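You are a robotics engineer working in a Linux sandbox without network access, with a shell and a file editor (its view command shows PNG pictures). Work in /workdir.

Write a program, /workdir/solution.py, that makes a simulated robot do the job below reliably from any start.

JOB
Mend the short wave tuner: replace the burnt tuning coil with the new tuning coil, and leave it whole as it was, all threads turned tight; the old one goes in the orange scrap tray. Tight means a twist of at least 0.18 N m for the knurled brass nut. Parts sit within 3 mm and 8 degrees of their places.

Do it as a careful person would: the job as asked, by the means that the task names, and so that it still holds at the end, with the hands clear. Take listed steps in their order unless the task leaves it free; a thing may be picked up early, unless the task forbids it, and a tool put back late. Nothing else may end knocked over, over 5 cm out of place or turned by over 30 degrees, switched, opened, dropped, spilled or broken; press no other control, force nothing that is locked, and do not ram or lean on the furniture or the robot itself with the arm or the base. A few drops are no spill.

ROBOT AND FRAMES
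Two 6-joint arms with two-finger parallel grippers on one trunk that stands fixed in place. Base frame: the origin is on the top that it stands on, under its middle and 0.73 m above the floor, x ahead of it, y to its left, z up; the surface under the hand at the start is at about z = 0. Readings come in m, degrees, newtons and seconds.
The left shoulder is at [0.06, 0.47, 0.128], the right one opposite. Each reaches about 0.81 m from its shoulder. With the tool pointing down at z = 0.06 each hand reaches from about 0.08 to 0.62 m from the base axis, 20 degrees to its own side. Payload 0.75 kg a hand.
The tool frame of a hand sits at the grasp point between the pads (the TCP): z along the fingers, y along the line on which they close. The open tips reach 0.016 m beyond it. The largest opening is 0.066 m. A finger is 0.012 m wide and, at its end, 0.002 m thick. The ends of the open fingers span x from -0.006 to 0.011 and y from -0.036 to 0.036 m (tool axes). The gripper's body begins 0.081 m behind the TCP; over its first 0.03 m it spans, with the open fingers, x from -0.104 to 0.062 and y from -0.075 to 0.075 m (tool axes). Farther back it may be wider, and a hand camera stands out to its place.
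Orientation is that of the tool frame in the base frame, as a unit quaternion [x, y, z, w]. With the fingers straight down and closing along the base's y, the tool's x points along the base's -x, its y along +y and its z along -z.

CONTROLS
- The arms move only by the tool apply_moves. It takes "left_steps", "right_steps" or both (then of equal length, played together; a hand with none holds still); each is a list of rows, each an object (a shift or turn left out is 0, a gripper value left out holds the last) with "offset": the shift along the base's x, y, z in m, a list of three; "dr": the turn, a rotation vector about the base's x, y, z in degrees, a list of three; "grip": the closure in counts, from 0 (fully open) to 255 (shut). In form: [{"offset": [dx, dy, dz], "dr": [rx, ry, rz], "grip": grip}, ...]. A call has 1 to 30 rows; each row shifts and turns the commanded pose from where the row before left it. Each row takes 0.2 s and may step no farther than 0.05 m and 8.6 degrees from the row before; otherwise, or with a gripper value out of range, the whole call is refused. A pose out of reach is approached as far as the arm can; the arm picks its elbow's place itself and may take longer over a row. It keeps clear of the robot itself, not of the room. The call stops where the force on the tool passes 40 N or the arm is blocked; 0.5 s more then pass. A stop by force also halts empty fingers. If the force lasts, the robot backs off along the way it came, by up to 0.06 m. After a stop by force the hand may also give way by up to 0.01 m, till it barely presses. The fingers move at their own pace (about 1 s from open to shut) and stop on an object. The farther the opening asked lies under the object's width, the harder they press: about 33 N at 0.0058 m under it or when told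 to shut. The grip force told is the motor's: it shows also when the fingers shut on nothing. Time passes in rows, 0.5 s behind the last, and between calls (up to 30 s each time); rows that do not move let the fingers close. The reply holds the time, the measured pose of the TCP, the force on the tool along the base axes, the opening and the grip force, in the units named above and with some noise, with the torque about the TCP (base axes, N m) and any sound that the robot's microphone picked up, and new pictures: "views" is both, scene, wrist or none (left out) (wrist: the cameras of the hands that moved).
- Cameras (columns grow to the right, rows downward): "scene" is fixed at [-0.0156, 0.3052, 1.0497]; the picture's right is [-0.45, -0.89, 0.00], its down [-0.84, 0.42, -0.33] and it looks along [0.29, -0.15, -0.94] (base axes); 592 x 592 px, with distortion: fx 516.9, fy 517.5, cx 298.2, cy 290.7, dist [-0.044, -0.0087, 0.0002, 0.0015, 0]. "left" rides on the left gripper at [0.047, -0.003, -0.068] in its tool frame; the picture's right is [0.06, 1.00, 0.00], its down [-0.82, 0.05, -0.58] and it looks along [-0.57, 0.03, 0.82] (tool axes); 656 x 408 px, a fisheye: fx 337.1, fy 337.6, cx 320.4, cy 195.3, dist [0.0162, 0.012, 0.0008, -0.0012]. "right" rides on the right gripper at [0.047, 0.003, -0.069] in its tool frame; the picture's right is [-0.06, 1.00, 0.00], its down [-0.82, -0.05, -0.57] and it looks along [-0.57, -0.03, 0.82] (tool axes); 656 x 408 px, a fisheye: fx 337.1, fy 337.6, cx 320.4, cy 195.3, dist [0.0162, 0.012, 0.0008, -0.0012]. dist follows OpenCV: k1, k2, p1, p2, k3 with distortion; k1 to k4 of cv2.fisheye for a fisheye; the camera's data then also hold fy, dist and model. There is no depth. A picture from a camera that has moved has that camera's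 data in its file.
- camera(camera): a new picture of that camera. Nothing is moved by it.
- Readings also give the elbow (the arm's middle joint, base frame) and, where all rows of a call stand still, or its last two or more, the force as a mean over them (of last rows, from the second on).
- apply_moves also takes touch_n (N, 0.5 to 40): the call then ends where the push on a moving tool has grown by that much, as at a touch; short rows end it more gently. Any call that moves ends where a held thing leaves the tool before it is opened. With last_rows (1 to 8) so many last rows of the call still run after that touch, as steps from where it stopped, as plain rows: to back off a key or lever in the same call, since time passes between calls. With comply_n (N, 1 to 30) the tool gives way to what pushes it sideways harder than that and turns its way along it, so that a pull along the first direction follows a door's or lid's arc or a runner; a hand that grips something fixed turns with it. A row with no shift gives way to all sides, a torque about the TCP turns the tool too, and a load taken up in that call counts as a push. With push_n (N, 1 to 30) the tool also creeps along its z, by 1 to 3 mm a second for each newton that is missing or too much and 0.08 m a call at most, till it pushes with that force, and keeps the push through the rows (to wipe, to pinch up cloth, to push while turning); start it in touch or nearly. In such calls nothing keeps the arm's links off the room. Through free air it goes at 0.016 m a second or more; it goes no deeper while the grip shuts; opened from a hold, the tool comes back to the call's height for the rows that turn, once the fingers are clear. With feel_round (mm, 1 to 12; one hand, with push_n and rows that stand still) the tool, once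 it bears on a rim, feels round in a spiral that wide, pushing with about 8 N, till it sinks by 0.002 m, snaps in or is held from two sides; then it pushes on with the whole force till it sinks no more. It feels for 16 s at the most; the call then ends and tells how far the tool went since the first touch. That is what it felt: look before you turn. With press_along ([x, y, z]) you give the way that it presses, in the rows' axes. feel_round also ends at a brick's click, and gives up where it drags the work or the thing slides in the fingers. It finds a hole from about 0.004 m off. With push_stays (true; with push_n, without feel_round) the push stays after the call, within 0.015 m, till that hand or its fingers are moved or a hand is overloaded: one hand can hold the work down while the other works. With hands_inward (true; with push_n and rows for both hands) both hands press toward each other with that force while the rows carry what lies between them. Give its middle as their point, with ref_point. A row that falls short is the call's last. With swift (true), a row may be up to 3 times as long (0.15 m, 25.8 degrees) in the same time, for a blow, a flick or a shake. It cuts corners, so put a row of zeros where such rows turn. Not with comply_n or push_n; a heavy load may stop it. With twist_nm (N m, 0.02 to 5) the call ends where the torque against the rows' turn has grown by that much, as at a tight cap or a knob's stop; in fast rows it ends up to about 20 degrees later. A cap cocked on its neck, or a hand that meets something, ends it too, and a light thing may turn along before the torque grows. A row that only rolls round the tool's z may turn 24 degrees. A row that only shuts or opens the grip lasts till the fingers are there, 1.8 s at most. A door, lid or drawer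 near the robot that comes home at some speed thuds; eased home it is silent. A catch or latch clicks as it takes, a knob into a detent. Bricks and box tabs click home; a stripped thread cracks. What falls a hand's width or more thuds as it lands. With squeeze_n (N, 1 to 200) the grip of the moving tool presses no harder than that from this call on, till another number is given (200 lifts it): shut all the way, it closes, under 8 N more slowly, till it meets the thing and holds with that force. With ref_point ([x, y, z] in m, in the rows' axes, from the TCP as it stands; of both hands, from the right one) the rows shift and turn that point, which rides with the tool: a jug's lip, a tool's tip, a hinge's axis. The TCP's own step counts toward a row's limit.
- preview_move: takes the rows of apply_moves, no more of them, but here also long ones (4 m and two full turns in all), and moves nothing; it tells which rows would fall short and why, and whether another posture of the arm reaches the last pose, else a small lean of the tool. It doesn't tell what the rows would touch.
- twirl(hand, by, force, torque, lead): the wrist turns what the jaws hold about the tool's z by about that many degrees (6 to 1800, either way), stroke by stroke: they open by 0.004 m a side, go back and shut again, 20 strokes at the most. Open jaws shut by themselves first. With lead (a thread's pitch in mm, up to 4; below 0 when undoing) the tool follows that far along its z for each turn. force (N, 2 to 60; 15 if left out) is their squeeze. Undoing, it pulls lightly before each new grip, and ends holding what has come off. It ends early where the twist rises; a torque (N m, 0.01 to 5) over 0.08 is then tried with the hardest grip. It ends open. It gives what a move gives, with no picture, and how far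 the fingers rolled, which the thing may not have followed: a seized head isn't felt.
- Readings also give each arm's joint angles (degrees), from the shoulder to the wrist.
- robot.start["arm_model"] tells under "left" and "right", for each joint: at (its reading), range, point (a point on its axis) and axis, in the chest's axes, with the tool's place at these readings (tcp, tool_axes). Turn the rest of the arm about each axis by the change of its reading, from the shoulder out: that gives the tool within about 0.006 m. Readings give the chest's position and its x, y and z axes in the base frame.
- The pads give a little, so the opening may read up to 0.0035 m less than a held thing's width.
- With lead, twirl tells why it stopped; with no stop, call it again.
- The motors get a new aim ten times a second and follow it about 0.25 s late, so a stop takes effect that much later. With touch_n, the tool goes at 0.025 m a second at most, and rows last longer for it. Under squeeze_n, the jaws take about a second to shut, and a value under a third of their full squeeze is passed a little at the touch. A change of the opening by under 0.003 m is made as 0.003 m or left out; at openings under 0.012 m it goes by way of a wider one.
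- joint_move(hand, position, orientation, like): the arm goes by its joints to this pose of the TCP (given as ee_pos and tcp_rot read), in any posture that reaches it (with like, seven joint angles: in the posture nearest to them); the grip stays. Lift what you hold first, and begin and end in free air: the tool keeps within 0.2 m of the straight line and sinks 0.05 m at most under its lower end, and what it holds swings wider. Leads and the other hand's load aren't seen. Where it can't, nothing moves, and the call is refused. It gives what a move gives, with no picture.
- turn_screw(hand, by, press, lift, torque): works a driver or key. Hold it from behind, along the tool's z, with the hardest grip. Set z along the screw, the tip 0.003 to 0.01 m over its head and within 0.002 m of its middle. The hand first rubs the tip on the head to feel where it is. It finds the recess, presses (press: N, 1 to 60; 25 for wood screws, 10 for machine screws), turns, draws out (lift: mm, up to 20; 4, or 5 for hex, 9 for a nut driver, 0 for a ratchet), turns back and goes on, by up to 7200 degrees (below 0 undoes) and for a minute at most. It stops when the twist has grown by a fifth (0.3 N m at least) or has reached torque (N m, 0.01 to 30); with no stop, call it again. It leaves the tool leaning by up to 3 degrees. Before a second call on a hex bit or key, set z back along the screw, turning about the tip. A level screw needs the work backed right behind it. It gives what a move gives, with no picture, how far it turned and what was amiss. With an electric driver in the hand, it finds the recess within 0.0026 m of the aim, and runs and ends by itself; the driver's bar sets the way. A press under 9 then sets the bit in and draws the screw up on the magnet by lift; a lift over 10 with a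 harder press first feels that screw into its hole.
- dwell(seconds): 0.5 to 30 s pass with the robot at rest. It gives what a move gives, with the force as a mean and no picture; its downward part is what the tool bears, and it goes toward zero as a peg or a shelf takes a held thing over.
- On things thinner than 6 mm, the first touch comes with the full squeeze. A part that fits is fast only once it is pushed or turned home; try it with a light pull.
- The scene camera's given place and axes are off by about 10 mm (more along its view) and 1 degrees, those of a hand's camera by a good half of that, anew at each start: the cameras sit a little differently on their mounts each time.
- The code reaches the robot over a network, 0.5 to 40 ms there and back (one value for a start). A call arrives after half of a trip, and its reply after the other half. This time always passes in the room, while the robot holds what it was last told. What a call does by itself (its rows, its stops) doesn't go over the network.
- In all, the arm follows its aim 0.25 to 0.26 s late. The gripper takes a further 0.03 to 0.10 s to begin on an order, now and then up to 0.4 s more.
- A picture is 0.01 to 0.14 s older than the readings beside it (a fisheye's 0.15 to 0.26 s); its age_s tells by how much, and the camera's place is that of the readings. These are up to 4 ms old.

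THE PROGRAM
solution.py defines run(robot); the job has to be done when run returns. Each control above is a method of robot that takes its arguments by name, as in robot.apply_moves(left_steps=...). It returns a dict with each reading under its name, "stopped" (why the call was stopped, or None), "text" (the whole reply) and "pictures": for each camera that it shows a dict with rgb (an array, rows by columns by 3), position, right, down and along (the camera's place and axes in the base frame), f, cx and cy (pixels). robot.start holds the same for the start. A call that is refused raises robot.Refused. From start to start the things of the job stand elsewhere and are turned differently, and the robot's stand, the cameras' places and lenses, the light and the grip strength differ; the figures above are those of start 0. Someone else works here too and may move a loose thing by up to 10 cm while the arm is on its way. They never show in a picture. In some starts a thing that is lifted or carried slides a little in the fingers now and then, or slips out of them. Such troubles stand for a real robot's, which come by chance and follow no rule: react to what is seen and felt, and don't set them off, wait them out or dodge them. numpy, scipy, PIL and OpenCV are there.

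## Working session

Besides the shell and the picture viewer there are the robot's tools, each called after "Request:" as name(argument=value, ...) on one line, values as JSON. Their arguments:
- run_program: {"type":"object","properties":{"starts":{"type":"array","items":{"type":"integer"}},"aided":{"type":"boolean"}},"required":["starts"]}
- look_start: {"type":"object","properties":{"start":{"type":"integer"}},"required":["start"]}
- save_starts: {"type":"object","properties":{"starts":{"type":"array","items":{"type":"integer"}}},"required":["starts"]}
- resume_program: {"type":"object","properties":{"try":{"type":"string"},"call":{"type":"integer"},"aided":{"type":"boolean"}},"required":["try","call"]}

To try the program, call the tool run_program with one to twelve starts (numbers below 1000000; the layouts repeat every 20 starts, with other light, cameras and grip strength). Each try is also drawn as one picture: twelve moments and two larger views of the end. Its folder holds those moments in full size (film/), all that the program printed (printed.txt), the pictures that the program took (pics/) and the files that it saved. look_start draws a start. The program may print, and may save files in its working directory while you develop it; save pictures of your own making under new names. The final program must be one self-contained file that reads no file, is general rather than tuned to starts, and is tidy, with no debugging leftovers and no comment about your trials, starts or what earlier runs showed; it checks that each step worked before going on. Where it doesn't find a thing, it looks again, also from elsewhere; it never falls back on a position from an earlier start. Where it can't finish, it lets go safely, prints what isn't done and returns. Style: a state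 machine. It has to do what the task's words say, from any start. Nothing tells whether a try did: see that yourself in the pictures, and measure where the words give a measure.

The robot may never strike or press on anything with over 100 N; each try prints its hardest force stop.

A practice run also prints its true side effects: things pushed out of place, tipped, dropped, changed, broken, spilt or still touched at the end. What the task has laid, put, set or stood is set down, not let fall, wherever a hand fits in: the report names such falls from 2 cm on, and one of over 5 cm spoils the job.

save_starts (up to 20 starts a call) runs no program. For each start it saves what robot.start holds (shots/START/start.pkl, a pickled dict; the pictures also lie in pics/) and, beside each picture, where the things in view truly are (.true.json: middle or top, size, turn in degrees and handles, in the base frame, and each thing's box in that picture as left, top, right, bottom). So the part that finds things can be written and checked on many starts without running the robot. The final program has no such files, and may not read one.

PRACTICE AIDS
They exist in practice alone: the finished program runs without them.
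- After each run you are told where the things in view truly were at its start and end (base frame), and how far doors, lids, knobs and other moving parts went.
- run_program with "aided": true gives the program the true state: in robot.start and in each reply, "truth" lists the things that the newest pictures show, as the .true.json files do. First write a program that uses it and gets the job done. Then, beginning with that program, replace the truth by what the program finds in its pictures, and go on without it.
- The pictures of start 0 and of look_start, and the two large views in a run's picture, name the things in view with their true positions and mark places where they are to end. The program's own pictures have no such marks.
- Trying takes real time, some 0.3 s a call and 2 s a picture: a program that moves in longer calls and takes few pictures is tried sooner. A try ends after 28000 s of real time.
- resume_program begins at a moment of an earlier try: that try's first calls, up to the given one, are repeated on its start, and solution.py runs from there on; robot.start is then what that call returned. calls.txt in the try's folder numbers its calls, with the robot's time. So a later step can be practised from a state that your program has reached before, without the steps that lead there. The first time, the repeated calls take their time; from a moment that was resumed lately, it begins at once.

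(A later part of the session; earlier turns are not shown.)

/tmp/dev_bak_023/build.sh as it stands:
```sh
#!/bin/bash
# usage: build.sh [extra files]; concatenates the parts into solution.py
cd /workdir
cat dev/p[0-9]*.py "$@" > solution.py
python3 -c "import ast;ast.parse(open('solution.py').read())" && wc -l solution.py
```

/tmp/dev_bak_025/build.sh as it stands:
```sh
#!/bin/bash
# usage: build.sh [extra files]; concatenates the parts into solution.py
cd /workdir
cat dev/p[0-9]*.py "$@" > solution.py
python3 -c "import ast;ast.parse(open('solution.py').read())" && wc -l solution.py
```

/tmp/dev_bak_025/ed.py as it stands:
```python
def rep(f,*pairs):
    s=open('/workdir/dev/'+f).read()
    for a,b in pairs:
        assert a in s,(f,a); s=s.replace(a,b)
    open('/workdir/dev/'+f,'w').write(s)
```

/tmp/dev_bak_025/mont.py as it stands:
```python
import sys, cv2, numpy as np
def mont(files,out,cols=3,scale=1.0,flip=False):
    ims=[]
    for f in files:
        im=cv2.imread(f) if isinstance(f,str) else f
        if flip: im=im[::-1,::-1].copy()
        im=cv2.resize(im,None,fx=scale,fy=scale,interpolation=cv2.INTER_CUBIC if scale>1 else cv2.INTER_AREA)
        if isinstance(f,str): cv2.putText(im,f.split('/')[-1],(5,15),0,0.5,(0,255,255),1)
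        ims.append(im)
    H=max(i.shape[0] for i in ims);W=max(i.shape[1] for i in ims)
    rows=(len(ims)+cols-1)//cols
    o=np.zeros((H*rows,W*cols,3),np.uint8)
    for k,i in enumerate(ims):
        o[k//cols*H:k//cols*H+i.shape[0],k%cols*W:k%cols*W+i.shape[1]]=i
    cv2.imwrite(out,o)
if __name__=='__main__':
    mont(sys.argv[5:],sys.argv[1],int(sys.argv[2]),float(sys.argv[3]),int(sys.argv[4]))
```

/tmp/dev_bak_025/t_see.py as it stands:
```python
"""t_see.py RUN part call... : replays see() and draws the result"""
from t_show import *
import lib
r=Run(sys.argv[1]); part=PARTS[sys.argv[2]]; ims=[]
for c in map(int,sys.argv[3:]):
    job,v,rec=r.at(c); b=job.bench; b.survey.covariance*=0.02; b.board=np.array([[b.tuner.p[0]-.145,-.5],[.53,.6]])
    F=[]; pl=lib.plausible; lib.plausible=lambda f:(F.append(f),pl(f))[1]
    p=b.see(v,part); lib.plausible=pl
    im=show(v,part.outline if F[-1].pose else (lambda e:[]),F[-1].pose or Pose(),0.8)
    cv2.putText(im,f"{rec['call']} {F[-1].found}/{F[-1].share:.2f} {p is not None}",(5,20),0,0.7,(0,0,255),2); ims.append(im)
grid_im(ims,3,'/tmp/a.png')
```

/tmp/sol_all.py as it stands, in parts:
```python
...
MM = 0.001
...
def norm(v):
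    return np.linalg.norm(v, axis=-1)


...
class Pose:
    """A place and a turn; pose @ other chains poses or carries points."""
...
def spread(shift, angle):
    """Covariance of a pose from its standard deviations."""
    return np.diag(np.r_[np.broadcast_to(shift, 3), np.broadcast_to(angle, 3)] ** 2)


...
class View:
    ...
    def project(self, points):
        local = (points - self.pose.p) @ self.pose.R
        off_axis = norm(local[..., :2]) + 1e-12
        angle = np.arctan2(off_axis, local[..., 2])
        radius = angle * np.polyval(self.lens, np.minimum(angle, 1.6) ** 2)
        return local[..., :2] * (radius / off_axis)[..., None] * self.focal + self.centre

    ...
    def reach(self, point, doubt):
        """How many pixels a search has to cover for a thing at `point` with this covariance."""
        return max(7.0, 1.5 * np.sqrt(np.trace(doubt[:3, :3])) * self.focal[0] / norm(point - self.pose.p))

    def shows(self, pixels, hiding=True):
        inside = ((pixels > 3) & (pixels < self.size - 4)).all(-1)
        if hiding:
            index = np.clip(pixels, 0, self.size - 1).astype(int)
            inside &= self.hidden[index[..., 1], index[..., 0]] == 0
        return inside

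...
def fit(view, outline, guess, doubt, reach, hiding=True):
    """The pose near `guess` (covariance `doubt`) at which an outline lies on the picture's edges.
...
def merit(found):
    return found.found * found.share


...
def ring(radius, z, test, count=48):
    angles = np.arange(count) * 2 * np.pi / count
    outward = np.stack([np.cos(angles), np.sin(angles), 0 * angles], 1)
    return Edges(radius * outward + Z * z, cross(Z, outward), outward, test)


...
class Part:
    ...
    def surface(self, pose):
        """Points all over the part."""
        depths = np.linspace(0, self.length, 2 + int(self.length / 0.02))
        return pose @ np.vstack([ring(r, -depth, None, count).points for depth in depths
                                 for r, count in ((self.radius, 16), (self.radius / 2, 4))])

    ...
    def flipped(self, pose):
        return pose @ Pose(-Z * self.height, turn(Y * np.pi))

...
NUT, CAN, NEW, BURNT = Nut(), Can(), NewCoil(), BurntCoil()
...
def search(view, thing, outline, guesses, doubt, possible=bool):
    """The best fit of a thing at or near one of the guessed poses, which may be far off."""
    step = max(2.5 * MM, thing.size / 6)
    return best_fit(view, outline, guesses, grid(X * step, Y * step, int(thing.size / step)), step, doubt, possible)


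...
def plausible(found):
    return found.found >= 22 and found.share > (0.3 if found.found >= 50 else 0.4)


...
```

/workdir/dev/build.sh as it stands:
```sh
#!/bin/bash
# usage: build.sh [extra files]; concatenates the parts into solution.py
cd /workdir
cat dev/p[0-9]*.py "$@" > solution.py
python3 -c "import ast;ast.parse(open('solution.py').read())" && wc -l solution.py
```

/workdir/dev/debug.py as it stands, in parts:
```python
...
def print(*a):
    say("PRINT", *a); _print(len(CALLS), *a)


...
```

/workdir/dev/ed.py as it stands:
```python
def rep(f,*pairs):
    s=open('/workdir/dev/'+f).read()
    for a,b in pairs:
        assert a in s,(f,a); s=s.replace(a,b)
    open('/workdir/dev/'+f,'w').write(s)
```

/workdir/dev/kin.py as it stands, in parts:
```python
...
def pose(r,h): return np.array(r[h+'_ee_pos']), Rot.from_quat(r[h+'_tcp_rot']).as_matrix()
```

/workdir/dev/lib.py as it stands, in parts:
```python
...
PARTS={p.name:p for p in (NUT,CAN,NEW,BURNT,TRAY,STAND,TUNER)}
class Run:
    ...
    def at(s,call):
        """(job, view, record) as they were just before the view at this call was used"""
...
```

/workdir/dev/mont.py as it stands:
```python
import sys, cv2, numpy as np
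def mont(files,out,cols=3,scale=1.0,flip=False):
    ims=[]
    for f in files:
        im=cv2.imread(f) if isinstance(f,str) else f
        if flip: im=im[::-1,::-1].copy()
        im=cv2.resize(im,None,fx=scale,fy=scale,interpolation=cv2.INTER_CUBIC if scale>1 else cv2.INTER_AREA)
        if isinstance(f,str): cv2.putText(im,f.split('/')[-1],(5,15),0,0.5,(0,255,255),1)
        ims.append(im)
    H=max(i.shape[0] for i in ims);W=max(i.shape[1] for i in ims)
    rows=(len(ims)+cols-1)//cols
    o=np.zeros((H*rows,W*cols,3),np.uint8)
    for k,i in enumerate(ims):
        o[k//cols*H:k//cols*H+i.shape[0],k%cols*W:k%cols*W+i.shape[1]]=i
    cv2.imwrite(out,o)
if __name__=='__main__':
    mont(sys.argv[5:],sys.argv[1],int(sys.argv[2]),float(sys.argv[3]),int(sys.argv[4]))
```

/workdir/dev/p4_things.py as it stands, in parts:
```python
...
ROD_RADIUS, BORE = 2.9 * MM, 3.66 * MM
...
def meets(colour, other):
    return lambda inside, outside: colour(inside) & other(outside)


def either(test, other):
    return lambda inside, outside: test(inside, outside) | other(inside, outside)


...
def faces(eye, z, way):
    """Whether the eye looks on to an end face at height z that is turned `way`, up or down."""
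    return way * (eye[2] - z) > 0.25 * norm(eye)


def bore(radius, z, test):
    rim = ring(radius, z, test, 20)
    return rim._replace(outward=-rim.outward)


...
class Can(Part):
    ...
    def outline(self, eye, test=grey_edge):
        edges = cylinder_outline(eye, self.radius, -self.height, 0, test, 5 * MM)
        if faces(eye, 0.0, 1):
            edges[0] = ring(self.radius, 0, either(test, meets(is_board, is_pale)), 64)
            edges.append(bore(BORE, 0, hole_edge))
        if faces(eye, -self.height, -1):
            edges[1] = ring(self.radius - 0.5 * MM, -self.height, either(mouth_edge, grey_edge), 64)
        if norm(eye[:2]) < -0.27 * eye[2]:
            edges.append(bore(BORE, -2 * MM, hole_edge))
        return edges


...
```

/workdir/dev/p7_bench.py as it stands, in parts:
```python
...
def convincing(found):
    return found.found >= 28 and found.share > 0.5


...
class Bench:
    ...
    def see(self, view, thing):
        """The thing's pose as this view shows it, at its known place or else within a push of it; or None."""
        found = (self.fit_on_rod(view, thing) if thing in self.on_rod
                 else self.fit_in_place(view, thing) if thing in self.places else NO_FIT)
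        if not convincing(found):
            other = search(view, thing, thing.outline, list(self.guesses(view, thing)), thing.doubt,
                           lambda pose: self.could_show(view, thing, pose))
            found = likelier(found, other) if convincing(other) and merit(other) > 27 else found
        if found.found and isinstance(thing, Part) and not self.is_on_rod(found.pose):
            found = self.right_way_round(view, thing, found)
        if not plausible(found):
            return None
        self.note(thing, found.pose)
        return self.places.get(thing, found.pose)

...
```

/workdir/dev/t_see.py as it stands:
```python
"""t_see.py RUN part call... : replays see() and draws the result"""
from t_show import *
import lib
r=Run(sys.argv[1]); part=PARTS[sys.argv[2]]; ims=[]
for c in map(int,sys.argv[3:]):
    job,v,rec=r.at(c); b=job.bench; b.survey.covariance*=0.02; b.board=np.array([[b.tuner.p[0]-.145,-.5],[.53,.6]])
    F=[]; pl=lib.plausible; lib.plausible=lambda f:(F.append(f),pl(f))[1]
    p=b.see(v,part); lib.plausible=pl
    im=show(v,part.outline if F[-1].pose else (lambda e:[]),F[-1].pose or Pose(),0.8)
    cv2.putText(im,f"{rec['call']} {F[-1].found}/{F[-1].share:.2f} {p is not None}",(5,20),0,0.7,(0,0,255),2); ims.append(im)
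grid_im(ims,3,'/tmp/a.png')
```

View /tmp/b.png

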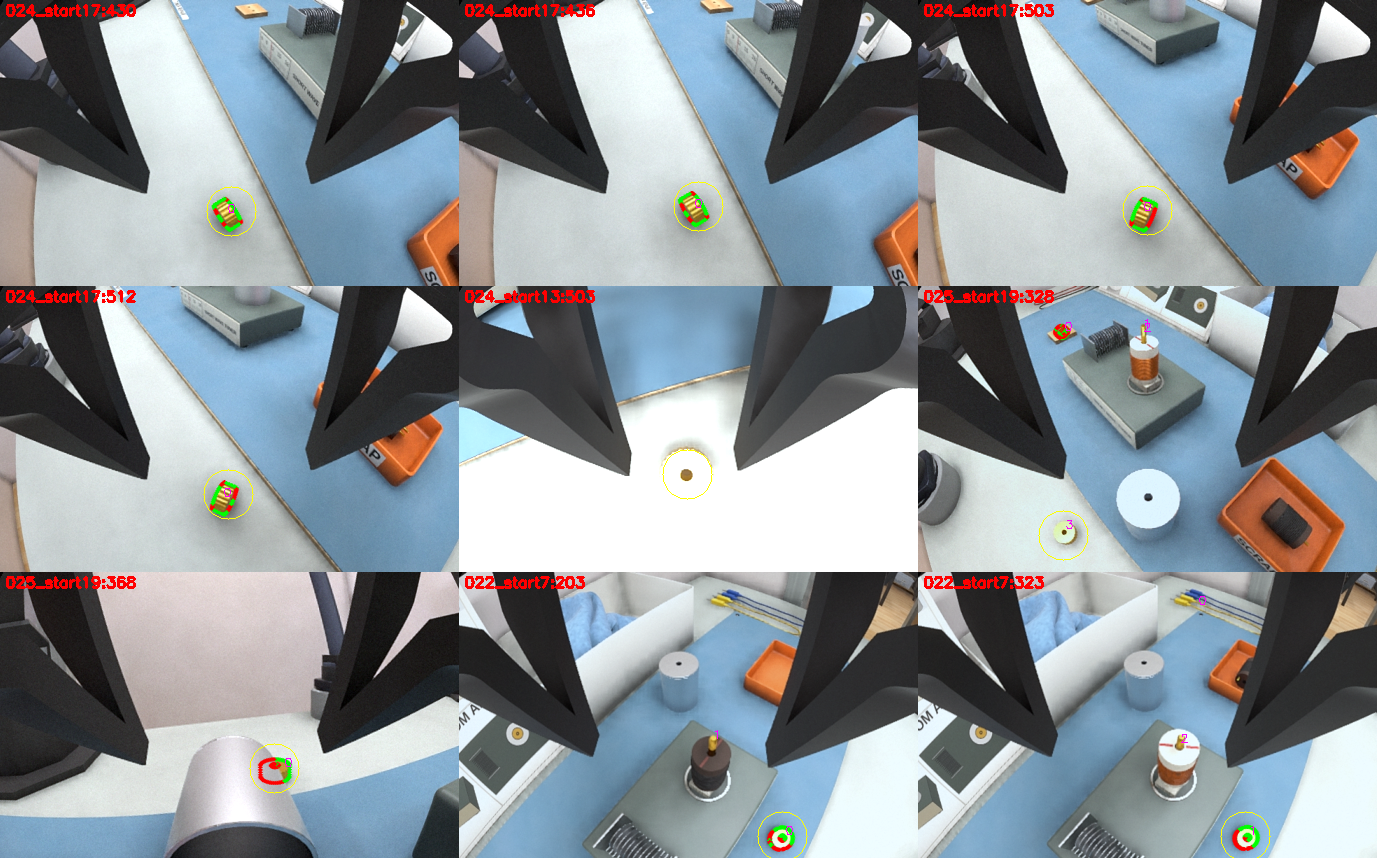

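View /tmp/a.png

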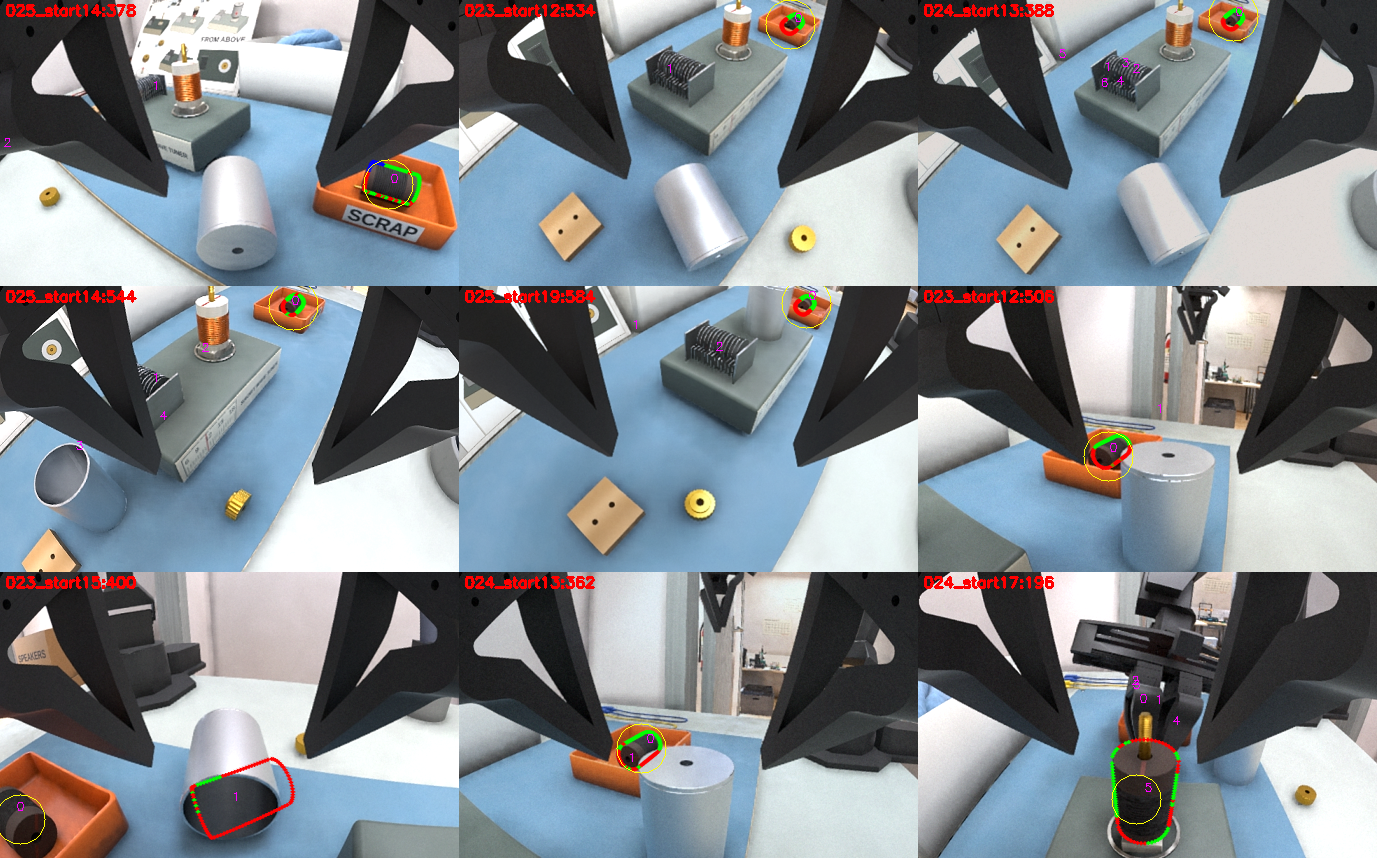

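```bash
cd /workdir/dev; python3 - <<'E'
from ed import rep
rep('p7_bench.py',('''convincing(other) and merit(other) > 27 else''','''convincing(other) and (thing is not CAN or merit(other) > 27) else'''))
E
./L 024_start13 495 560 150 | grep -v "exert\|roll\|feel\|coil stand\|scrap tray\|see burnt"; python3 t_see.py 024_start13 nut 499 503 510 514 518 522
```

```text
 496   tuner True 1 135/0.96 rod moved in view [-1.4 -0.1  0. ] err [2.1 0.2 0. ] tilt 0/0
 496   see can 97/0.77 [345.  -42.5 128.1] rod err [ 1.1 -0.4  0.1] tilt 0/0
 499   see nut 38/0.53 [ 158.9 -121.    13.3]  err [ 2.1  1.  -0.2] tilt 1/0
 499 plan nut ('right', -40, array([ 54.8,  23.5, 110.5,  38. ,  67.9,  48.1]))
 499 MISCHIEF nut lie
 503   see nut 4/0.05 None  
 503 PRINT Trouble in putting the nut on the rod: the nut is not where it was
 503 STATE recover
 503 STATE lay_on_nut
 508   see nut 42/0.58 [ 159.  -120.5   13.3]  err [ 2.2  1.4 -0.2] tilt 1/0
 508 plan nut ('right', 0, array([ 75.2,  13.7, 115.1,  -2.3,  51. ,  76.8]))
 512   see nut 74/1.00 [ 158.4 -121.7   14.5]  err [1.3 0.3 1. ] tilt 1/0
 517   settle 4 [-0.4 -0.4  0.3 -0.8  0.1 -0. ]
 518 gripped r w 25.3 up -0.1 tw 0.01 load [-184.9  -82.1   14.5]
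 525   hold True 3 44/0.79 change [ 1.  -0.1  0.1 -0.1  0.2  0. ] err [ 0.9 -0.3  1.3] tilt 1/0
 528   hold True 3 54/0.96 change [ 0.   0.1 -0.1  0.4  0.  -0. ] err [ 1.3 -0.5  1.2] tilt 0/1
 528   tuner True 1 87/0.92 rod moved in view [-0.4  0.1  0.1] err [1.6 0.5 0. ] tilt 0/0
 532   hold True 3 48/0.86 change [-0.1  0.   0.2  0.3 -0.3  0. ] err [ 0.8 -0.5  0.6] tilt 1/1
 543   settle 10 [-0.6 -0.2 -1.6 -0.3  0.2  0.3]
 549   hold True 3 51/0.91 change [ 0.4 -0.  -0.2 -0.   0.5  0. ] err [ 0.6 -1.2  1.4] tilt 1/0
 552 lowered 1.3 r w 25.3 up 9.4 tw 0.04 load [ -0.5  -0.9 147.8]
 555 STATE lay_on_nut
 559   tuner True 1 155/0.98 rod moved in view [-0.1 -0.8  0.3] err [ 1.  -0.9  0. ] tilt 0/0
 559   see nut 65/0.90 [344.5 -42.6 146.6] rod err [ 0.6 -0.6  0.1] tilt 0/0
 559 STATE tighten_nut
 559 plan nut ('right', 0, array([56.8, 33.2, 56. , -0.9, 90.7, -0.3]))
```

View /tmp/a.png

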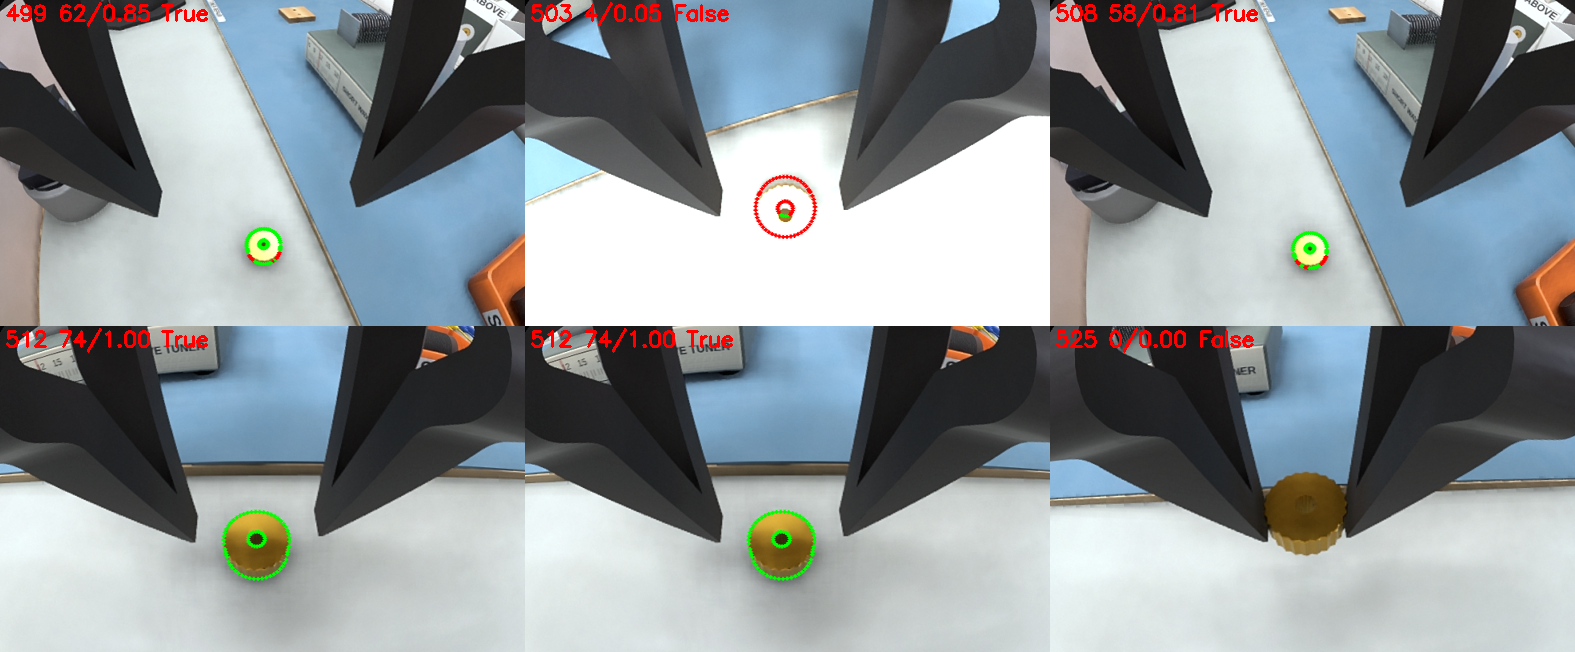

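```bash
cd /workdir/dev; export OMP_NUM_THREADS=1; (python3 t_reg.py 019_start0 019_start10 019_start16 019_start2 022_start11 022_start3 022_start4 > /tmp/r1.txt 2>&1 &); python3 t_reg.py 022_start6 022_start7 022_start8 024_start13 025_start19 023_start15 > /tmp/r2.txt 2>&1; sleep 15; cut -c1-150 /tmp/r1.txt /tmp/r2.txt; head -30 t_search.py
```

```text
019_start10 272 see can can [-1.5 -1.4  0.5] 179 62 0.55 [] dist 0.42
022_start11 249 see new coil new coil LOST 0 0.0
022_start11 281 see can can [-0.4 -1.5  0.6] 179 63 0.56 [] dist 0.42
022_start11 290 see can can [-0.5 -1.3  0.6] 179 59 0.52 [] dist 0.42
022_start11 299 see can can [-0.8 -0.6  0.5] 179 64 0.57 [] dist 0.42
('hold', 'burnt coil', '') 14 med [2.72 1.87 0.75 0.  ] min share 0.52
('hold', 'can', '') 35 med [1.66 0.26 0.89 0.  ] min share 0.72
('hold', 'new coil', '') 34 med [1.1  0.74 0.69 0.  ] min share 0.6
('hold', 'nut', '') 35 med [1.33 0.65 0.88 0.  ] min share 0.64
('see ', 'burnt coil', '') 10 med [3.34 1.   0.73 0.  ] min share 0.58
('see ', 'burnt coil', 'rod') 30 med [1.05 2.16 0.82 0.  ] min share 0.6
('see ', 'can', '') 42 med [1.97 0.54 0.68 0.  ] min share 0.41
('see ', 'can', 'rod') 24 med [1.27 0.21 0.72 0.  ] min share 0.66
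('see ', 'new coil', '') 45 med [1.25 0.28 0.84 0.  ] min share 0.62
('see ', 'new coil', 'rod') 21 med [1.6  0.86 0.62 0.  ] min share 0.48
('see ', 'nut', '') 35 med [1.79 1.06 0.81 0.  ] min share 0.71
('see ', 'nut', 'rod') 138 med [0.67 0.76 0.89 0.  ] min share 0.74
022_start7 235 see can can [4.8 2.3 0.4] 1 70 0.53 [] dist 0.26
022_start7 283 see new coil new coil [-3.7  3.9  0.2] 0 126 0.82 [] dist 0.11
025_start19 398 see can can [4.7 6.7 4.5] -12 88 0.75 [] dist 0.27
025_start19 401 see can can [-0.1  0.9  1.4] -179 78 0.62 [] dist 0.1
025_start19 412 hold can [0.2 0.9 1.9] -179 45 0.49 [] dist 0.06
025_start19 415 hold can [ 0.  -1.2 -0.5] -180 52 0.57 [] dist 0.06
025_start19 445 see can can LOST 29 0.26
025_start19 457 see can can [38.3 70.6  1.8] 1 34 0.5 [] dist 0.19
025_start19 645 hold nut [-0.  -2.6 -1. ] 12 39 0.71 [] dist 0.08
023_start15 400 see can can [-5.1 -0.5  0.1] -2 71 0.65 [] dist 0.18
('hold', 'burnt coil', '') 12 med [1.89 1.43 0.76 0.  ] min share 0.53
('hold', 'can', '') 41 med [2.21 0.36 0.84 0.  ] min share 0.49
('hold', 'new coil', '') 30 med [1.54 0.61 0.72 0.  ] min share 0.58
('hold', 'nut', '') 38 med [1.45 0.86 0.83 0.  ] min share 0.65
('see ', 'burnt coil', '') 22 med [3.68 0.98 0.77 0.  ] min share 0.4
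('see ', 'burnt coil', 'rod') 24 med [0.9  1.99 0.82 0.  ] min share 0.49
('see ', 'can', '') 94 med [1.88 0.4  0.76 0.  ] min share 0.47
('see ', 'can', 'rod') 17 med [1.09 0.22 0.72 0.  ] min share 0.66
('see ', 'new coil', '') 23 med [1.28 0.23 0.87 0.  ] min share 0.79
('see ', 'new coil', 'rod') 25 med [1.48 1.1  0.64 0.  ] min share 0.53
('see ', 'nut', '') 60 med [1.66 0.96 0.89 0.  ] min share 0.4
('see ', 'nut', 'rod') 104 med [0.7  0.81 0.88 0.  ] min share 0.69
from lib import *
import json,time
names={TUNER:'tuner case',TRAY:'orange scrap tray',NEW:'new tuning coil',STAND:None}
for s in range(int(sys.argv[1]),int(sys.argv[2])):
    st=pickle.load(open(f'/workdir/shots/{s}/start.pkl','rb')); r=Robot(Link(st)); S=Survey(r)
    T={t['name']:t for t in json.load(open(f'/workdir/shots/{s}/pics/000_scene.true.json'))['things'] if 'centre' in t}
    S.loosen(0.1,1); first=True; ims=[]
    for a in r.arms:
        v=View(st['pictures'][a.name],a); okf=S.see_fingers(v); t0=time.time()
        G=[g for px in patches(v,TUNER,3) for g in TUNER.rests(v,px,0)]
        f=search(v,TUNER,closed_tuner,G,spread(15*MM,4*DEG))
        out=f'{s} {a.name[0]} {okf} tuner {f.found} {f.share:.2f} {(f.pose.p*1e3).round()} yaw {heading(f.pose.R[:,0])/DEG:.0f} t{time.time()-t0:.1f}'
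        if first: S.tuner=upright(f.pose.p*[1,1,0],heading(f.pose.R[:,0])); first=False
        ok=S.note(v,f); out+=f' {ok} err {(S.tuner.p[:2]-np.array(T["tuner case"]["centre"][:2])+[0,.04])*1e3}'
        for th in (TRAY,STAND,NEW):
            G=[g for px in patches(v,th) for g in th.rests(v,px,BOARD_TOP)]
            if not G: continue
            f=search(v,th,th.outline,G,th.doubt)
            c=f.pose@(-Z*getattr(th,'length',0)/2)
            out+=f' | {th.name[:6]} {f.found} {f.share:.2f} '+(f'{((c[:2]-T[names[th]]["centre"][:2])*1e3).round()}' if names[th] in T else f'{(c*1e3).round()}')
        print(out,f't{time.time()-t0:.1f}')
```

```bash
cd /workdir/dev; cat > t_ends.py <<'E'
"""ratio of merits wrong-way / right-way for the can and new coil, from fits at the remembered place"""
from lib import *
import lib
part=PARTS[sys.argv[1]]; name={CAN:'screening can',NEW:'new tuning coil',NUT:'knurled brass nut'}[part]; out=[]
for run in "019_start10 022_start11 022_start4 023_start15 024_start13 025_start14 025_start19".split():
    r=Run(run)
    for rec in r.views:
        t=[x for x in rec['truth'] or [] if x['name']==name and 'centre' in x]
        if rec['held'] or not t or 45<t[0]['tilt']<135 or part.name in rec['on_rod']: continue
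        job,v,_=r.at(rec['call']); c=np.array(t[0]['centre']); p=Pose(c+Z*part.length/2)
        if t[0]['tilt']>135: p=part.flipped(p)
        if v.shows(v.project(part.surface(p))).mean()<0.75: continue
        f=search(v,part,part.outline,[p],part.doubt)
        if not plausible(f): continue
        q=part.flipped(f.pose); g=fit(v,part.outline,q,part.doubt,v.reach(q.p,spread(2*MM,0)))
        out.append((t[0]['tilt']>135,round(norm(c-v.pose.p),2),round(merit(g)/merit(f),2),f"{run[4:]}:{rec['call']}",f.found,round(f.share,2)))
for inv in (0,1):
    o=sorted(x for x in out if x[0]==inv); print('inverted' if inv else 'standing',len(o)); print(' '.join(f"{x[1]}:{x[2]}" for x in o)); print([x for x in o if x[2]>0.9 and x[1]<0.35])
E
python3 t_ends.py can | sed 's/np.float64//g'
```

```text
standing 54
0.13:0.75 0.14:0.65 0.14:0.71 0.14:0.76 0.15:0.59 0.15:0.64 0.15:0.75 0.15:0.76 0.21:0.68 0.21:0.7 0.21:0.75 0.21:0.87 0.22:0.47 0.22:0.65 0.22:0.7 0.22:0.74 0.23:0.58 0.23:0.59 0.23:0.59 0.23:0.59 0.23:0.62 0.23:0.62 0.23:0.62 0.23:0.88 0.24:0.58 0.24:0.6 0.24:0.6 0.24:0.62 0.24:0.63 0.24:0.64 0.24:0.67 0.24:0.96 0.25:0.57 0.26:0.52 0.29:0.49 0.29:0.56 0.29:0.66 0.29:0.66 0.29:0.68 0.29:0.68 0.29:0.68 0.29:0.68 0.29:0.68 0.29:0.68 0.32:0.67 0.33:0.65 0.36:0.84 0.39:1.0 0.4:1.21 0.4:1.22 0.41:1.14 0.41:1.22 0.42:0.97 0.61:0.98
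[(False, (0.24), 0.96, 'start11:376', 94, 0.74)]
inverted 14
0.14:0.95 0.2:0.83 0.2:0.91 0.23:0.66 0.25:0.26 0.26:0.27 0.26:0.92 0.26:0.93 0.28:0.51 0.29:0.28 0.3:0.36 0.31:0.33 0.33:1.02 0.35:0.87
[(True, (0.14), 0.95, 'start19:401', 62, 0.58), (True, (0.2), 0.91, 'start19:392', 71, 0.66), (True, (0.26), 0.92, 'start14:420', 70, 0.64), (True, (0.26), 0.93, 'start19:395', 64, 0.59), (True, (0.33), 1.02, 'start14:512', 62, 0.55)]
```

```bash
cd /workdir/dev; python3 - <<'E'
from ed import rep
rep('p4_things.py',('''            edges[0] = ring(self.radius, 0, either(test, meets(is_board, is_pale)), 64)
            edges.append(bore(BORE, 0, hole_edge))
''','''            edges[0] = ring(self.radius, 0, either(test, meets(is_board, is_pale)), 64)
'''),
('''        if norm(eye[:2]) < -0.27 * eye[2]:
            edges.append(bore(BORE, -2 * MM, hole_edge))
        return edges
''','''        if norm(eye) < 0.32 and (faces(eye, 0.0, 1) or norm(eye[:2]) < -0.27 * eye[2]):
            edges.append(bore(BORE, 0.0 if eye[2] > 0 else -2 * MM, hole_edge, 30))
        return edges
'''),
('''def bore(radius, z, test):
    rim = ring(radius, z, test, 20)''','''def bore(radius, z, test, count=20):
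    rim = ring(radius, z, test, count)'''))
E
python3 t_ends.py can | sed 's/np.float64//g'; python3 t_reg.py 019_start10 022_start11 025_start19 023_start15 | cut -c1-150;  ./L 022_start11 245 255
```

```text
standing 53
0.13:0.7 0.14:0.57 0.14:0.68 0.14:0.68 0.15:0.51 0.15:0.55 0.15:0.67 0.15:0.67 0.21:0.59 0.21:0.62 0.21:0.68 0.21:0.84 0.22:0.36 0.22:0.55 0.22:0.61 0.22:0.66 0.23:0.45 0.23:0.48 0.23:0.49 0.23:0.49 0.23:0.51 0.23:0.52 0.23:0.52 0.23:0.72 0.24:0.48 0.24:0.49 0.24:0.49 0.24:0.5 0.24:0.5 0.24:0.56 0.24:0.58 0.24:0.75 0.25:0.47 0.26:0.42 0.29:0.4 0.29:0.45 0.29:0.58 0.29:0.58 0.29:0.59 0.29:0.59 0.29:0.59 0.29:0.59 0.29:0.59 0.29:0.59 0.32:0.58 0.33:0.55 0.39:0.87 0.4:1.03 0.4:1.07 0.41:0.97 0.41:1.03 0.42:0.97 0.61:0.98
[]
inverted 14
0.14:0.88 0.2:0.79 0.2:0.91 0.23:0.55 0.25:0.24 0.26:0.25 0.26:0.86 0.26:0.9 0.28:0.46 0.29:0.26 0.3:0.33 0.31:0.31 0.33:0.95 0.35:1.02
[(True, (0.2), 0.91, 'start19:392', 70, 0.65), (True, (0.33), 0.95, 'start14:512', 62, 0.55)]
022_start11 249 see new coil new coil LOST 0 0.0
025_start19 398 see can can [3.1 7.5 4.3] -11 87 0.66 [] dist 0.27
025_start19 412 hold can [0.2 0.9 1.9] -179 45 0.44 [] dist 0.06
025_start19 415 hold can [ 0.  -1.2 -0.5] -180 52 0.51 [] dist 0.06
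025_start19 445 see can can LOST 29 0.26
025_start19 457 see can can [38.3 70.6  1.8] 1 34 0.5 [] dist 0.19
025_start19 460 see can can LOST 43 0.3
025_start19 645 hold nut [-0.  -2.6 -1. ] 12 39 0.71 [] dist 0.08
023_start15 400 see can can [-5.1 -0.5  0.1] -2 71 0.65 [] dist 0.18
('hold', 'burnt coil', '') 8 med [1.89 1.4  0.75 0.  ] min share 0.52
('hold', 'can', '') 26 med [2.1  0.23 0.92 0.  ] min share 0.44
('hold', 'new coil', '') 23 med [0.91 0.7  0.69 0.  ] min share 0.58
('hold', 'nut', '') 27 med [1.12 0.81 0.84 0.  ] min share 0.65
('see ', 'burnt coil', '') 17 med [4.19 1.11 0.76 0.  ] min share 0.4
('see ', 'burnt coil', 'rod') 16 med [0.72 1.78 0.83 0.  ] min share 0.49
('see ', 'can', '') 77 med [1.97 0.42 0.74 0.  ] min share 0.45
('see ', 'can', 'rod') 11 med [1.26 0.15 0.73 0.  ] min share 0.68
('see ', 'new coil', '') 25 med [0.74 0.21 0.84 0.  ] min share 0.62
('see ', 'new coil', 'rod') 12 med [1.33 1.2  0.57 0.  ] min share 0.48
('see ', 'nut', '') 54 med [2.02 1.01 0.9  0.  ] min share 0.4
('see ', 'nut', 'rod') 62 med [0.5  0.79 0.88 0.  ] min share 0.79
 245   see coil stand 30/1.00 [341.1 237.3  -0. ]  
 245   see new coil 114/0.89 [401.8 254.5  27. ]  err [ 1.2 -1.5  0.5] tilt 89/90
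 245 plan new coil ('left', 55, array([ 36.3,  36.5,  79.5,  -9.6,  97. , -19.5]))
 249   see new coil 66/0.76 [460.7 256.3  26.9]  err [ 1.  -0.7  0.4] tilt 89/90
 249 PRINT Trouble in putting the new coil on the rod: the new coil is not where it was
 249 STATE recover
 249 STATE lay_on_new_coil
 254   see new coil 112/0.81 [461.2 256.   27.3]  err [ 1.5 -1.1  0.7] tilt 89/90
 254 plan new coil None
 254 plan new coil ('left', 125, array([ 16. ,  13. , 122.1,  58.4,  27.4, -89.6]))
```

```bash
cd /workdir; dev/build.sh dev/debug.py
```

```text
2222 solution.py
```

Request:
run_program(starts=[5,18,34,37,21,29], aided=true)

```text
start 5: the program ran to its end; ended at 913 s after 820 calls; force stops 0; side effects: none; picture: runs/026_start5/film.png
truly, at the start (base frame, m): screening can middle [0.345, -0.09, 0.092], turned -90.0 degrees; new tuning coil middle [0.346, 0.277, 0.026], turned -175.0 degrees; knurled brass nut middle [0.345, -0.09, 0.134], turned -90.0 degrees; orange scrap tray top [0.345, -0.33, 0.014], turned -90.0 degrees; tuner case middle [0.345, -0.05, 0.076], turned -90.0 degrees; orange scrap tray middle [0.345, -0.33, 0.025], turned -90.0 degrees; tuner repair board middle [0.365, -0.05, 0.01], turned -90.0 degrees; blue antistatic t-shirt middle [0.635, -0.168, 0.049], its own corners (two of the hem, then the upper outer ends) [[0.543, -0.176, 0.01], [0.645, -0.148, 0.007], [0.554, -0.296, 0.017], [0.567, -0.108, 0.006]], the middle of its top edge [0.743, -0.199, 0.01], 12% lying open; washing basket middle [0.643, -0.19, 0.06], turned -90.0 degrees; yellow measuring lead middle [0.462, -0.522, 0.002]; tuner leaflet middle [0.645, 0.178, 0.133], turned -90.0 degrees; blue measuring lead middle [0.461, -0.575, 0.002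]
truly, at the end (base frame, m): screening can middle [0.345, -0.09, 0.092], turned -121.0 degrees; new tuning coil middle [0.345, -0.091, 0.088], turned 90.0 degrees; knurled brass nut middle [0.345, -0.091, 0.134], turned -79.0 degrees; burnt tuning coil middle [0.344, -0.333, 0.03], turned 0.0 degrees; orange scrap tray top [0.345, -0.331, 0.014], turned -90.0 degrees; orange scrap tray middle [0.345, -0.331, 0.025], turned -90.0 degrees; black measuring lead middle [0.461, 0.422, 0.002]; red measuring lead middle [0.461, 0.475, 0.002]; yellow measuring lead middle [0.462, -0.522, 0.002]; blue measuring lead middle [0.461, -0.575, 0.002]; black test plug middle [0.592, 0.408, 0.007], turned -90.0 degrees; black test plug middle [0.592, 0.436, 0.007], turned -90.0 degrees; red test plug middle [0.592, 0.461, 0.007], turned -90.0 degrees; red test plug middle [0.592, 0.489, 0.007], turned -90.0 degrees; yellow test plug middle [0.592, -0.508, 0.007], turned -90.0 degrees; yellow test plug middle [0.592, -0.536, 0.007], turned -90.0 degrees
812 The nut took 0.29 N m after 6.1 turns.
820 The tuner is mended.

start 18: the program ran to its end; ended at 966 s after 839 calls; force stops 0; side effects: none; picture: runs/026_start18/film.png
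truly, at the start (base frame, m): screening can middle [0.345, 0.06, 0.092], turned -90.0 degrees; new tuning coil middle [0.273, 0.231, 0.026], turned -174.0 degrees; knurled brass nut middle [0.345, 0.06, 0.134], turned -90.0 degrees; orange scrap tray top [0.345, -0.18, 0.014], turned -90.0 degrees; tuner case middle [0.345, 0.1, 0.076], turned -90.0 degrees; orange scrap tray middle [0.345, -0.18, 0.025], turned -90.0 degrees; tuner repair board middle [0.365, 0.1, 0.01], turned -90.0 degrees; tuner leaflet middle [0.645, 0.328, 0.133], turned -90.0 degrees; blue antistatic t-shirt middle [0.635, -0.018, 0.049], its own corners (two of the hem, then the upper outer ends) [[0.543, -0.026, 0.01], [0.645, 0.002, 0.007], [0.554, -0.146, 0.017], [0.567, 0.042, 0.006]], the middle of its top edge [0.743, -0.049, 0.01], 12% lying open; washing basket middle [0.643, -0.04, 0.06], turned -90.0 degrees; yellow measuring lead middle [0.462, -0.372, 0.002]
truly, at the end (base frame, m): screening can middle [0.345, 0.059, 0.092], turned 7.0 degrees; knurled brass nut middle [0.345, 0.059, 0.134], turned -79.0 degrees; burnt tuning coil middle [0.342, -0.179, 0.03], turned -180.0 degrees; orange scrap tray top [0.345, -0.18, 0.014], turned -90.0 degrees; blue measuring lead middle [0.461, -0.425, 0.002]; yellow measuring lead middle [0.462, -0.372, 0.002]; orange scrap tray middle [0.345, -0.18, 0.025], turned -90.0 degrees; black measuring lead middle [0.461, 0.572, 0.002]; tuner case middle [0.345, 0.099, 0.076], turned -90.0 degrees; red measuring lead middle [0.461, 0.625, 0.002]; tuner repair board middle [0.365, 0.099, 0.01], turned -90.0 degrees; blue test plug middle [0.592, -0.411, 0.007], turned -90.0 degrees; yellow test plug middle [0.592, -0.386, 0.007], turned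 -90.0 degrees; blue test plug middle [0.592, -0.439, 0.007], turned -90.0 degrees; yellow test plug middle [0.592, -0.358, 0.007], turned -90.0 degrees; tuner leaflet middle [0.645, 0.328, 0.133], turned -90.0 degrees
831 The nut took 0.28 N m after 6.2 turns.
839 The tuner is mended.

start 34: the program ran to its end; ended at 1061 s after 877 calls; force stops 0; side effects: none; picture: runs/026_start34/film.png
truly, at the start (base frame, m): screening can middle [0.345, 0.06, 0.092], turned -90.0 degrees; new tuning coil middle [0.279, 0.228, 0.026], turned -174.0 degrees; knurled brass nut middle [0.345, 0.06, 0.134], turned -90.0 degrees; orange scrap tray top [0.345, -0.18, 0.014], turned -90.0 degrees; tuner case middle [0.345, 0.1, 0.076], turned -90.0 degrees; tuner repair board middle [0.365, 0.1, 0.01], turned -90.0 degrees; orange scrap tray middle [0.345, -0.18, 0.025], turned -90.0 degrees; tuner leaflet middle [0.645, 0.328, 0.133], turned -90.0 degrees; blue antistatic t-shirt middle [0.635, -0.018, 0.049], its own corners (two of the hem, then the upper outer ends) [[0.543, -0.026, 0.01], [0.645, 0.002, 0.007], [0.554, -0.146, 0.017], [0.567, 0.042, 0.006]], the middle of its top edge [0.743, -0.049, 0.01], 12% lying open; washing basket middle [0.643, -0.04, 0.06], turned -90.0 degrees
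truly, at the end (base frame, m): screening can middle [0.345, 0.059, 0.092], turned -100.0 degrees; knurled brass nut middle [0.345, 0.06, 0.134], turned 5.0 degrees; burnt tuning coil middle [0.345, -0.177, 0.03], turned 0.0 degrees; orange scrap tray top [0.345, -0.18, 0.014], turned -90.0 degrees; blue measuring lead middle [0.461, -0.425, 0.002]; yellow measuring lead middle [0.462, -0.372, 0.002]; orange scrap tray middle [0.345, -0.18, 0.025], turned -90.0 degrees; black measuring lead middle [0.461, 0.572, 0.002]; tuner case middle [0.345, 0.1, 0.076], turned -90.0 degrees; red measuring lead middle [0.461, 0.625, 0.002]; tuner repair board middle [0.365, 0.1, 0.01], turned -90.0 degrees; blue test plug middle [0.592, -0.411, 0.007], turned -90.0 degrees; yellow test plug middle [0.592, -0.386, 0.007], turned -90.0 degrees; blue test plug middle [0.592, -0.439, 0.007], turned -90.0 degrees; yellow test plug middle [0.592, -0.358, 0.007], turned -90.0 degrees; tuner leaflet middle [0.645, 0.328, 0.133], turned -90.0 degrees
394 Trouble in putting the nut on the rod: the nut has left the fingers
445 Trouble in putting the nut on the rod: the nut is not where it was
457 Trouble in putting the nut on the rod: the nut is not where it was
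469 Trouble in putting the nut on the rod: the nut is not where it was
481 Trouble in putting the nut on the rod: the nut is not where it was
869 The nut took 0.28 N m after 6.0 turns.
877 The tuner is mended.

start 37: the program ran to its end; ended at 906 s after 801 calls; force stops 0; side effects: none; picture: runs/026_start37/film.png
truly, at the start (base frame, m): screening can middle [0.345, -0.09, 0.092], turned -90.0 degrees; new tuning coil middle [0.292, 0.147, 0.026], turned 180.0 degrees; knurled brass nut middle [0.345, -0.09, 0.134], turned -90.0 degrees; orange scrap tray top [0.345, -0.33, 0.014], turned -90.0 degrees; tuner case middle [0.345, -0.05, 0.076], turned -90.0 degrees; tuner repair board middle [0.365, -0.05, 0.01], turned -90.0 degrees; orange scrap tray middle [0.345, -0.33, 0.025], turned -90.0 degrees; yellow measuring lead middle [0.462, -0.522, 0.002]; tuner leaflet middle [0.645, 0.178, 0.133], turned -90.0 degrees; blue antistatic t-shirt middle [0.635, -0.167, 0.049], its own corners (two of the hem, then the upper outer ends) [[0.543, -0.176, 0.01], [0.645, -0.148, 0.007], [0.554, -0.296, 0.017], [0.567, -0.108, 0.006]], the middle of its top edge [0.743, -0.199, 0.01], 12% lying open; washing basket middle [0.643, -0.19, 0.06], turned -90.0 degrees
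truly, at the end (base frame, m): screening can middle [0.344, -0.091, 0.092], turned -105.0 degrees; new tuning coil middle [0.344, -0.092, 0.088], turned 90.0 degrees; knurled brass nut middle [0.344, -0.092, 0.134], turned -141.0 degrees; burnt tuning coil middle [0.346, -0.335, 0.03], turned 1.0 degrees; orange scrap tray top [0.344, -0.331, 0.014], turned -90.0 degrees; orange scrap tray middle [0.344, -0.331, 0.025], turned -90.0 degrees; black measuring lead middle [0.461, 0.422, 0.002]; red measuring lead middle [0.461, 0.475, 0.002]; yellow measuring lead middle [0.462, -0.522, 0.002]; blue measuring lead middle [0.461, -0.575, 0.002]; black test plug middle [0.592, 0.436, 0.007], turned -90.0 degrees; red test plug middle [0.592, 0.461, 0.007], turned -90.0 degrees; yellow test plug middle [0.592, -0.508, 0.007], turned -90.0 degrees; red test plug middle [0.592, 0.489, 0.007], turned -90.0 degrees; yellow test plug middle [0.592, -0.536, 0.007], turned -90.0 degrees; tuner case middle [0.344, -0.052, 0.076], turned -90.0 degrees
258 Trouble in putting the new coil on the rod: the new coil is not where it was
793 The nut took 0.28 N m after 6.1 turns.
801 The tuner is mended.

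start 21: the program ran to its end; ended at 928 s after 798 calls; force stops 0; side effects: none; picture: runs/026_start21/film.png
truly, at the start (base frame, m): screening can middle [0.345, 0.06, 0.092], turned -90.0 degrees; new tuning coil middle [0.339, 0.415, 0.026], turned -175.0 degrees; knurled brass nut middle [0.345, 0.06, 0.134], turned -90.0 degrees; orange scrap tray top [0.345, -0.18, 0.014], turned -90.0 degrees; tuner case middle [0.345, 0.1, 0.076], turned -90.0 degrees; tuner repair board middle [0.365, 0.1, 0.01], turned -90.0 degrees; blue measuring lead middle [0.461, -0.425, 0.002]; yellow measuring lead middle [0.462, -0.372, 0.002]; tuner leaflet middle [0.645, 0.328, 0.133], turned -90.0 degrees; orange scrap tray middle [0.345, -0.18, 0.025], turned -90.0 degrees; blue test plug middle [0.592, -0.439, 0.007], turned -90.0 degrees; blue test plug middle [0.592, -0.411, 0.007], turned -90.0 degrees; yellow test plug middle [0.592, -0.386, 0.007], turned -90.0 degrees; yellow test plug middle [0.592, -0.358, 0.007], turned -90.0 degrees
truly, at the end (base frame, m): screening can middle [0.345, 0.058, 0.092], turned -60.0 degrees; knurled brass nut middle [0.345, 0.059, 0.134], turned -94.0 degrees; burnt tuning coil middle [0.346, -0.18, 0.03], turned 0.0 degrees; orange scrap tray top [0.345, -0.181, 0.014], turned -90.0 degrees; blue measuring lead middle [0.461, -0.425, 0.002]; yellow measuring lead middle [0.462, -0.372, 0.002]; orange scrap tray middle [0.345, -0.181, 0.025], turned -90.0 degrees; black measuring lead middle [0.461, 0.572, 0.002]; tuner case middle [0.345, 0.099, 0.076], turned -90.0 degrees; red measuring lead middle [0.461, 0.625, 0.002]; tuner repair board middle [0.365, 0.099, 0.01], turned -90.0 degrees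; blue test plug middle [0.592, -0.411, 0.007], turned -90.0 degrees; yellow test plug middle [0.592, -0.386, 0.007], turned -90.0 degrees; blue test plug middle [0.592, -0.439, 0.007], turned -90.0 degrees; yellow test plug middle [0.592, -0.358, 0.007], turned -90.0 degrees; tuner leaflet middle [0.645, 0.328, 0.133], turned -90.0 degrees
790 The nut took 0.36 N m after 6.1 turns.
798 The tuner is mended.

start 29: the program ran to its end; ended at 402 s after 270 calls; force stops 0; side effects: none; picture: runs/026_start29/film.png
truly, at the start (base frame, m): screening can middle [0.345, -0.04, 0.092], turned -90.0 degrees; new tuning coil middle [0.389, 0.214, 0.026], turned 176.0 degrees; knurled brass nut middle [0.345, -0.04, 0.134], turned -90.0 degrees; orange scrap tray top [0.345, -0.28, 0.014], turned -90.0 degrees; tuner case middle [0.345, 0.0, 0.076], turned -90.0 degrees; tuner repair board middle [0.365, 0.0, 0.01], turned -90.0 degrees; orange scrap tray middle [0.345, -0.28, 0.025], turned -90.0 degrees; blue antistatic t-shirt middle [0.635, -0.118, 0.049], its own corners (two of the hem, then the upper outer ends) [[0.543, -0.126, 0.01], [0.645, -0.098, 0.007], [0.554, -0.246, 0.017], [0.567, -0.058, 0.006]], the middle of its top edge [0.743, -0.149, 0.01], 12% lying open; washing basket middle [0.643, -0.14, 0.06], turned -90.0 degrees; tuner leaflet middle [0.645, 0.228, 0.133], turned -90.0 degrees; yellow measuring lead middle [0.462, -0.472, 0.002]
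truly, at the end (base frame, m): screening can middle [0.345, -0.04, 0.092], turned -90.0 degrees; new tuning coil middle [0.389, 0.214, 0.026], turned 176.0 degrees; knurled brass nut middle [0.345, -0.04, 0.134], turned -90.0 degrees; orange scrap tray top [0.345, -0.28, 0.014], turned -90.0 degrees; orange scrap tray middle [0.345, -0.28, 0.025], turned -90.0 degrees; black measuring lead middle [0.461, 0.472, 0.002]; yellow measuring lead middle [0.462, -0.472, 0.002]; red measuring lead middle [0.461, 0.525, 0.002]; blue measuring lead middle [0.461, -0.525, 0.002]; black test plug middle [0.592, 0.458, 0.007], turned -90.0 degrees; black test plug middle [0.592, 0.486, 0.007], turned -90.0 degrees; yellow test plug middle [0.592, -0.458, 0.007], turned -90.0 degrees; red test plug middle [0.592, 0.511, 0.007], turned -90.0 degrees; yellow test plug middle [0.592, -0.486, 0.007], turned -90.0 degrees; red test plug middle [0.592, 0.539, 0.007], turned -90.0 degrees; blue test plug middle [0.592, -0.511, 0.007], turned -90.0 degrees
39 Trouble in taking off the nut: the fingers missed the nut
52 Trouble in taking off the nut: the fingers missed the nut
65 Trouble in taking off the nut: the fingers missed the nut
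82 Trouble in taking off the nut: the fingers missed the nut
98 Trouble in taking off the nut: the fingers missed the nut
114 Trouble in taking off the nut: the fingers missed the nut
124 Trouble in taking off the nut: the nut is not where it was
133 Trouble in taking off the nut: the nut is not where it was
142 Trouble in taking off the nut: the nut is not where it was
151 Trouble in taking off the nut: the nut is not where it was
160 Trouble in taking off the nut: the nut is not where it was
169 Trouble in taking off the nut: the nut is not where it was
178 Trouble in taking off the nut: the nut is not where it was
187 Trouble in taking off the nut: the nut is not where it was
196 Trouble in taking off the nut: the nut is not where it was
205 Trouble in taking off the nut: the nut is not where it was
214 Trouble in taking off the nut: the nut is not where it was
228 Trouble in taking off the nut: the nut has left the fingers
244 Trouble in taking off the nut: the fingers missed the nut
259 Trouble in taking off the nut: the fingers missed the nut
269 Trouble in taking off the nut: the nut is not where it was
270 Not done: taking off the nut, and the steps after it.
```

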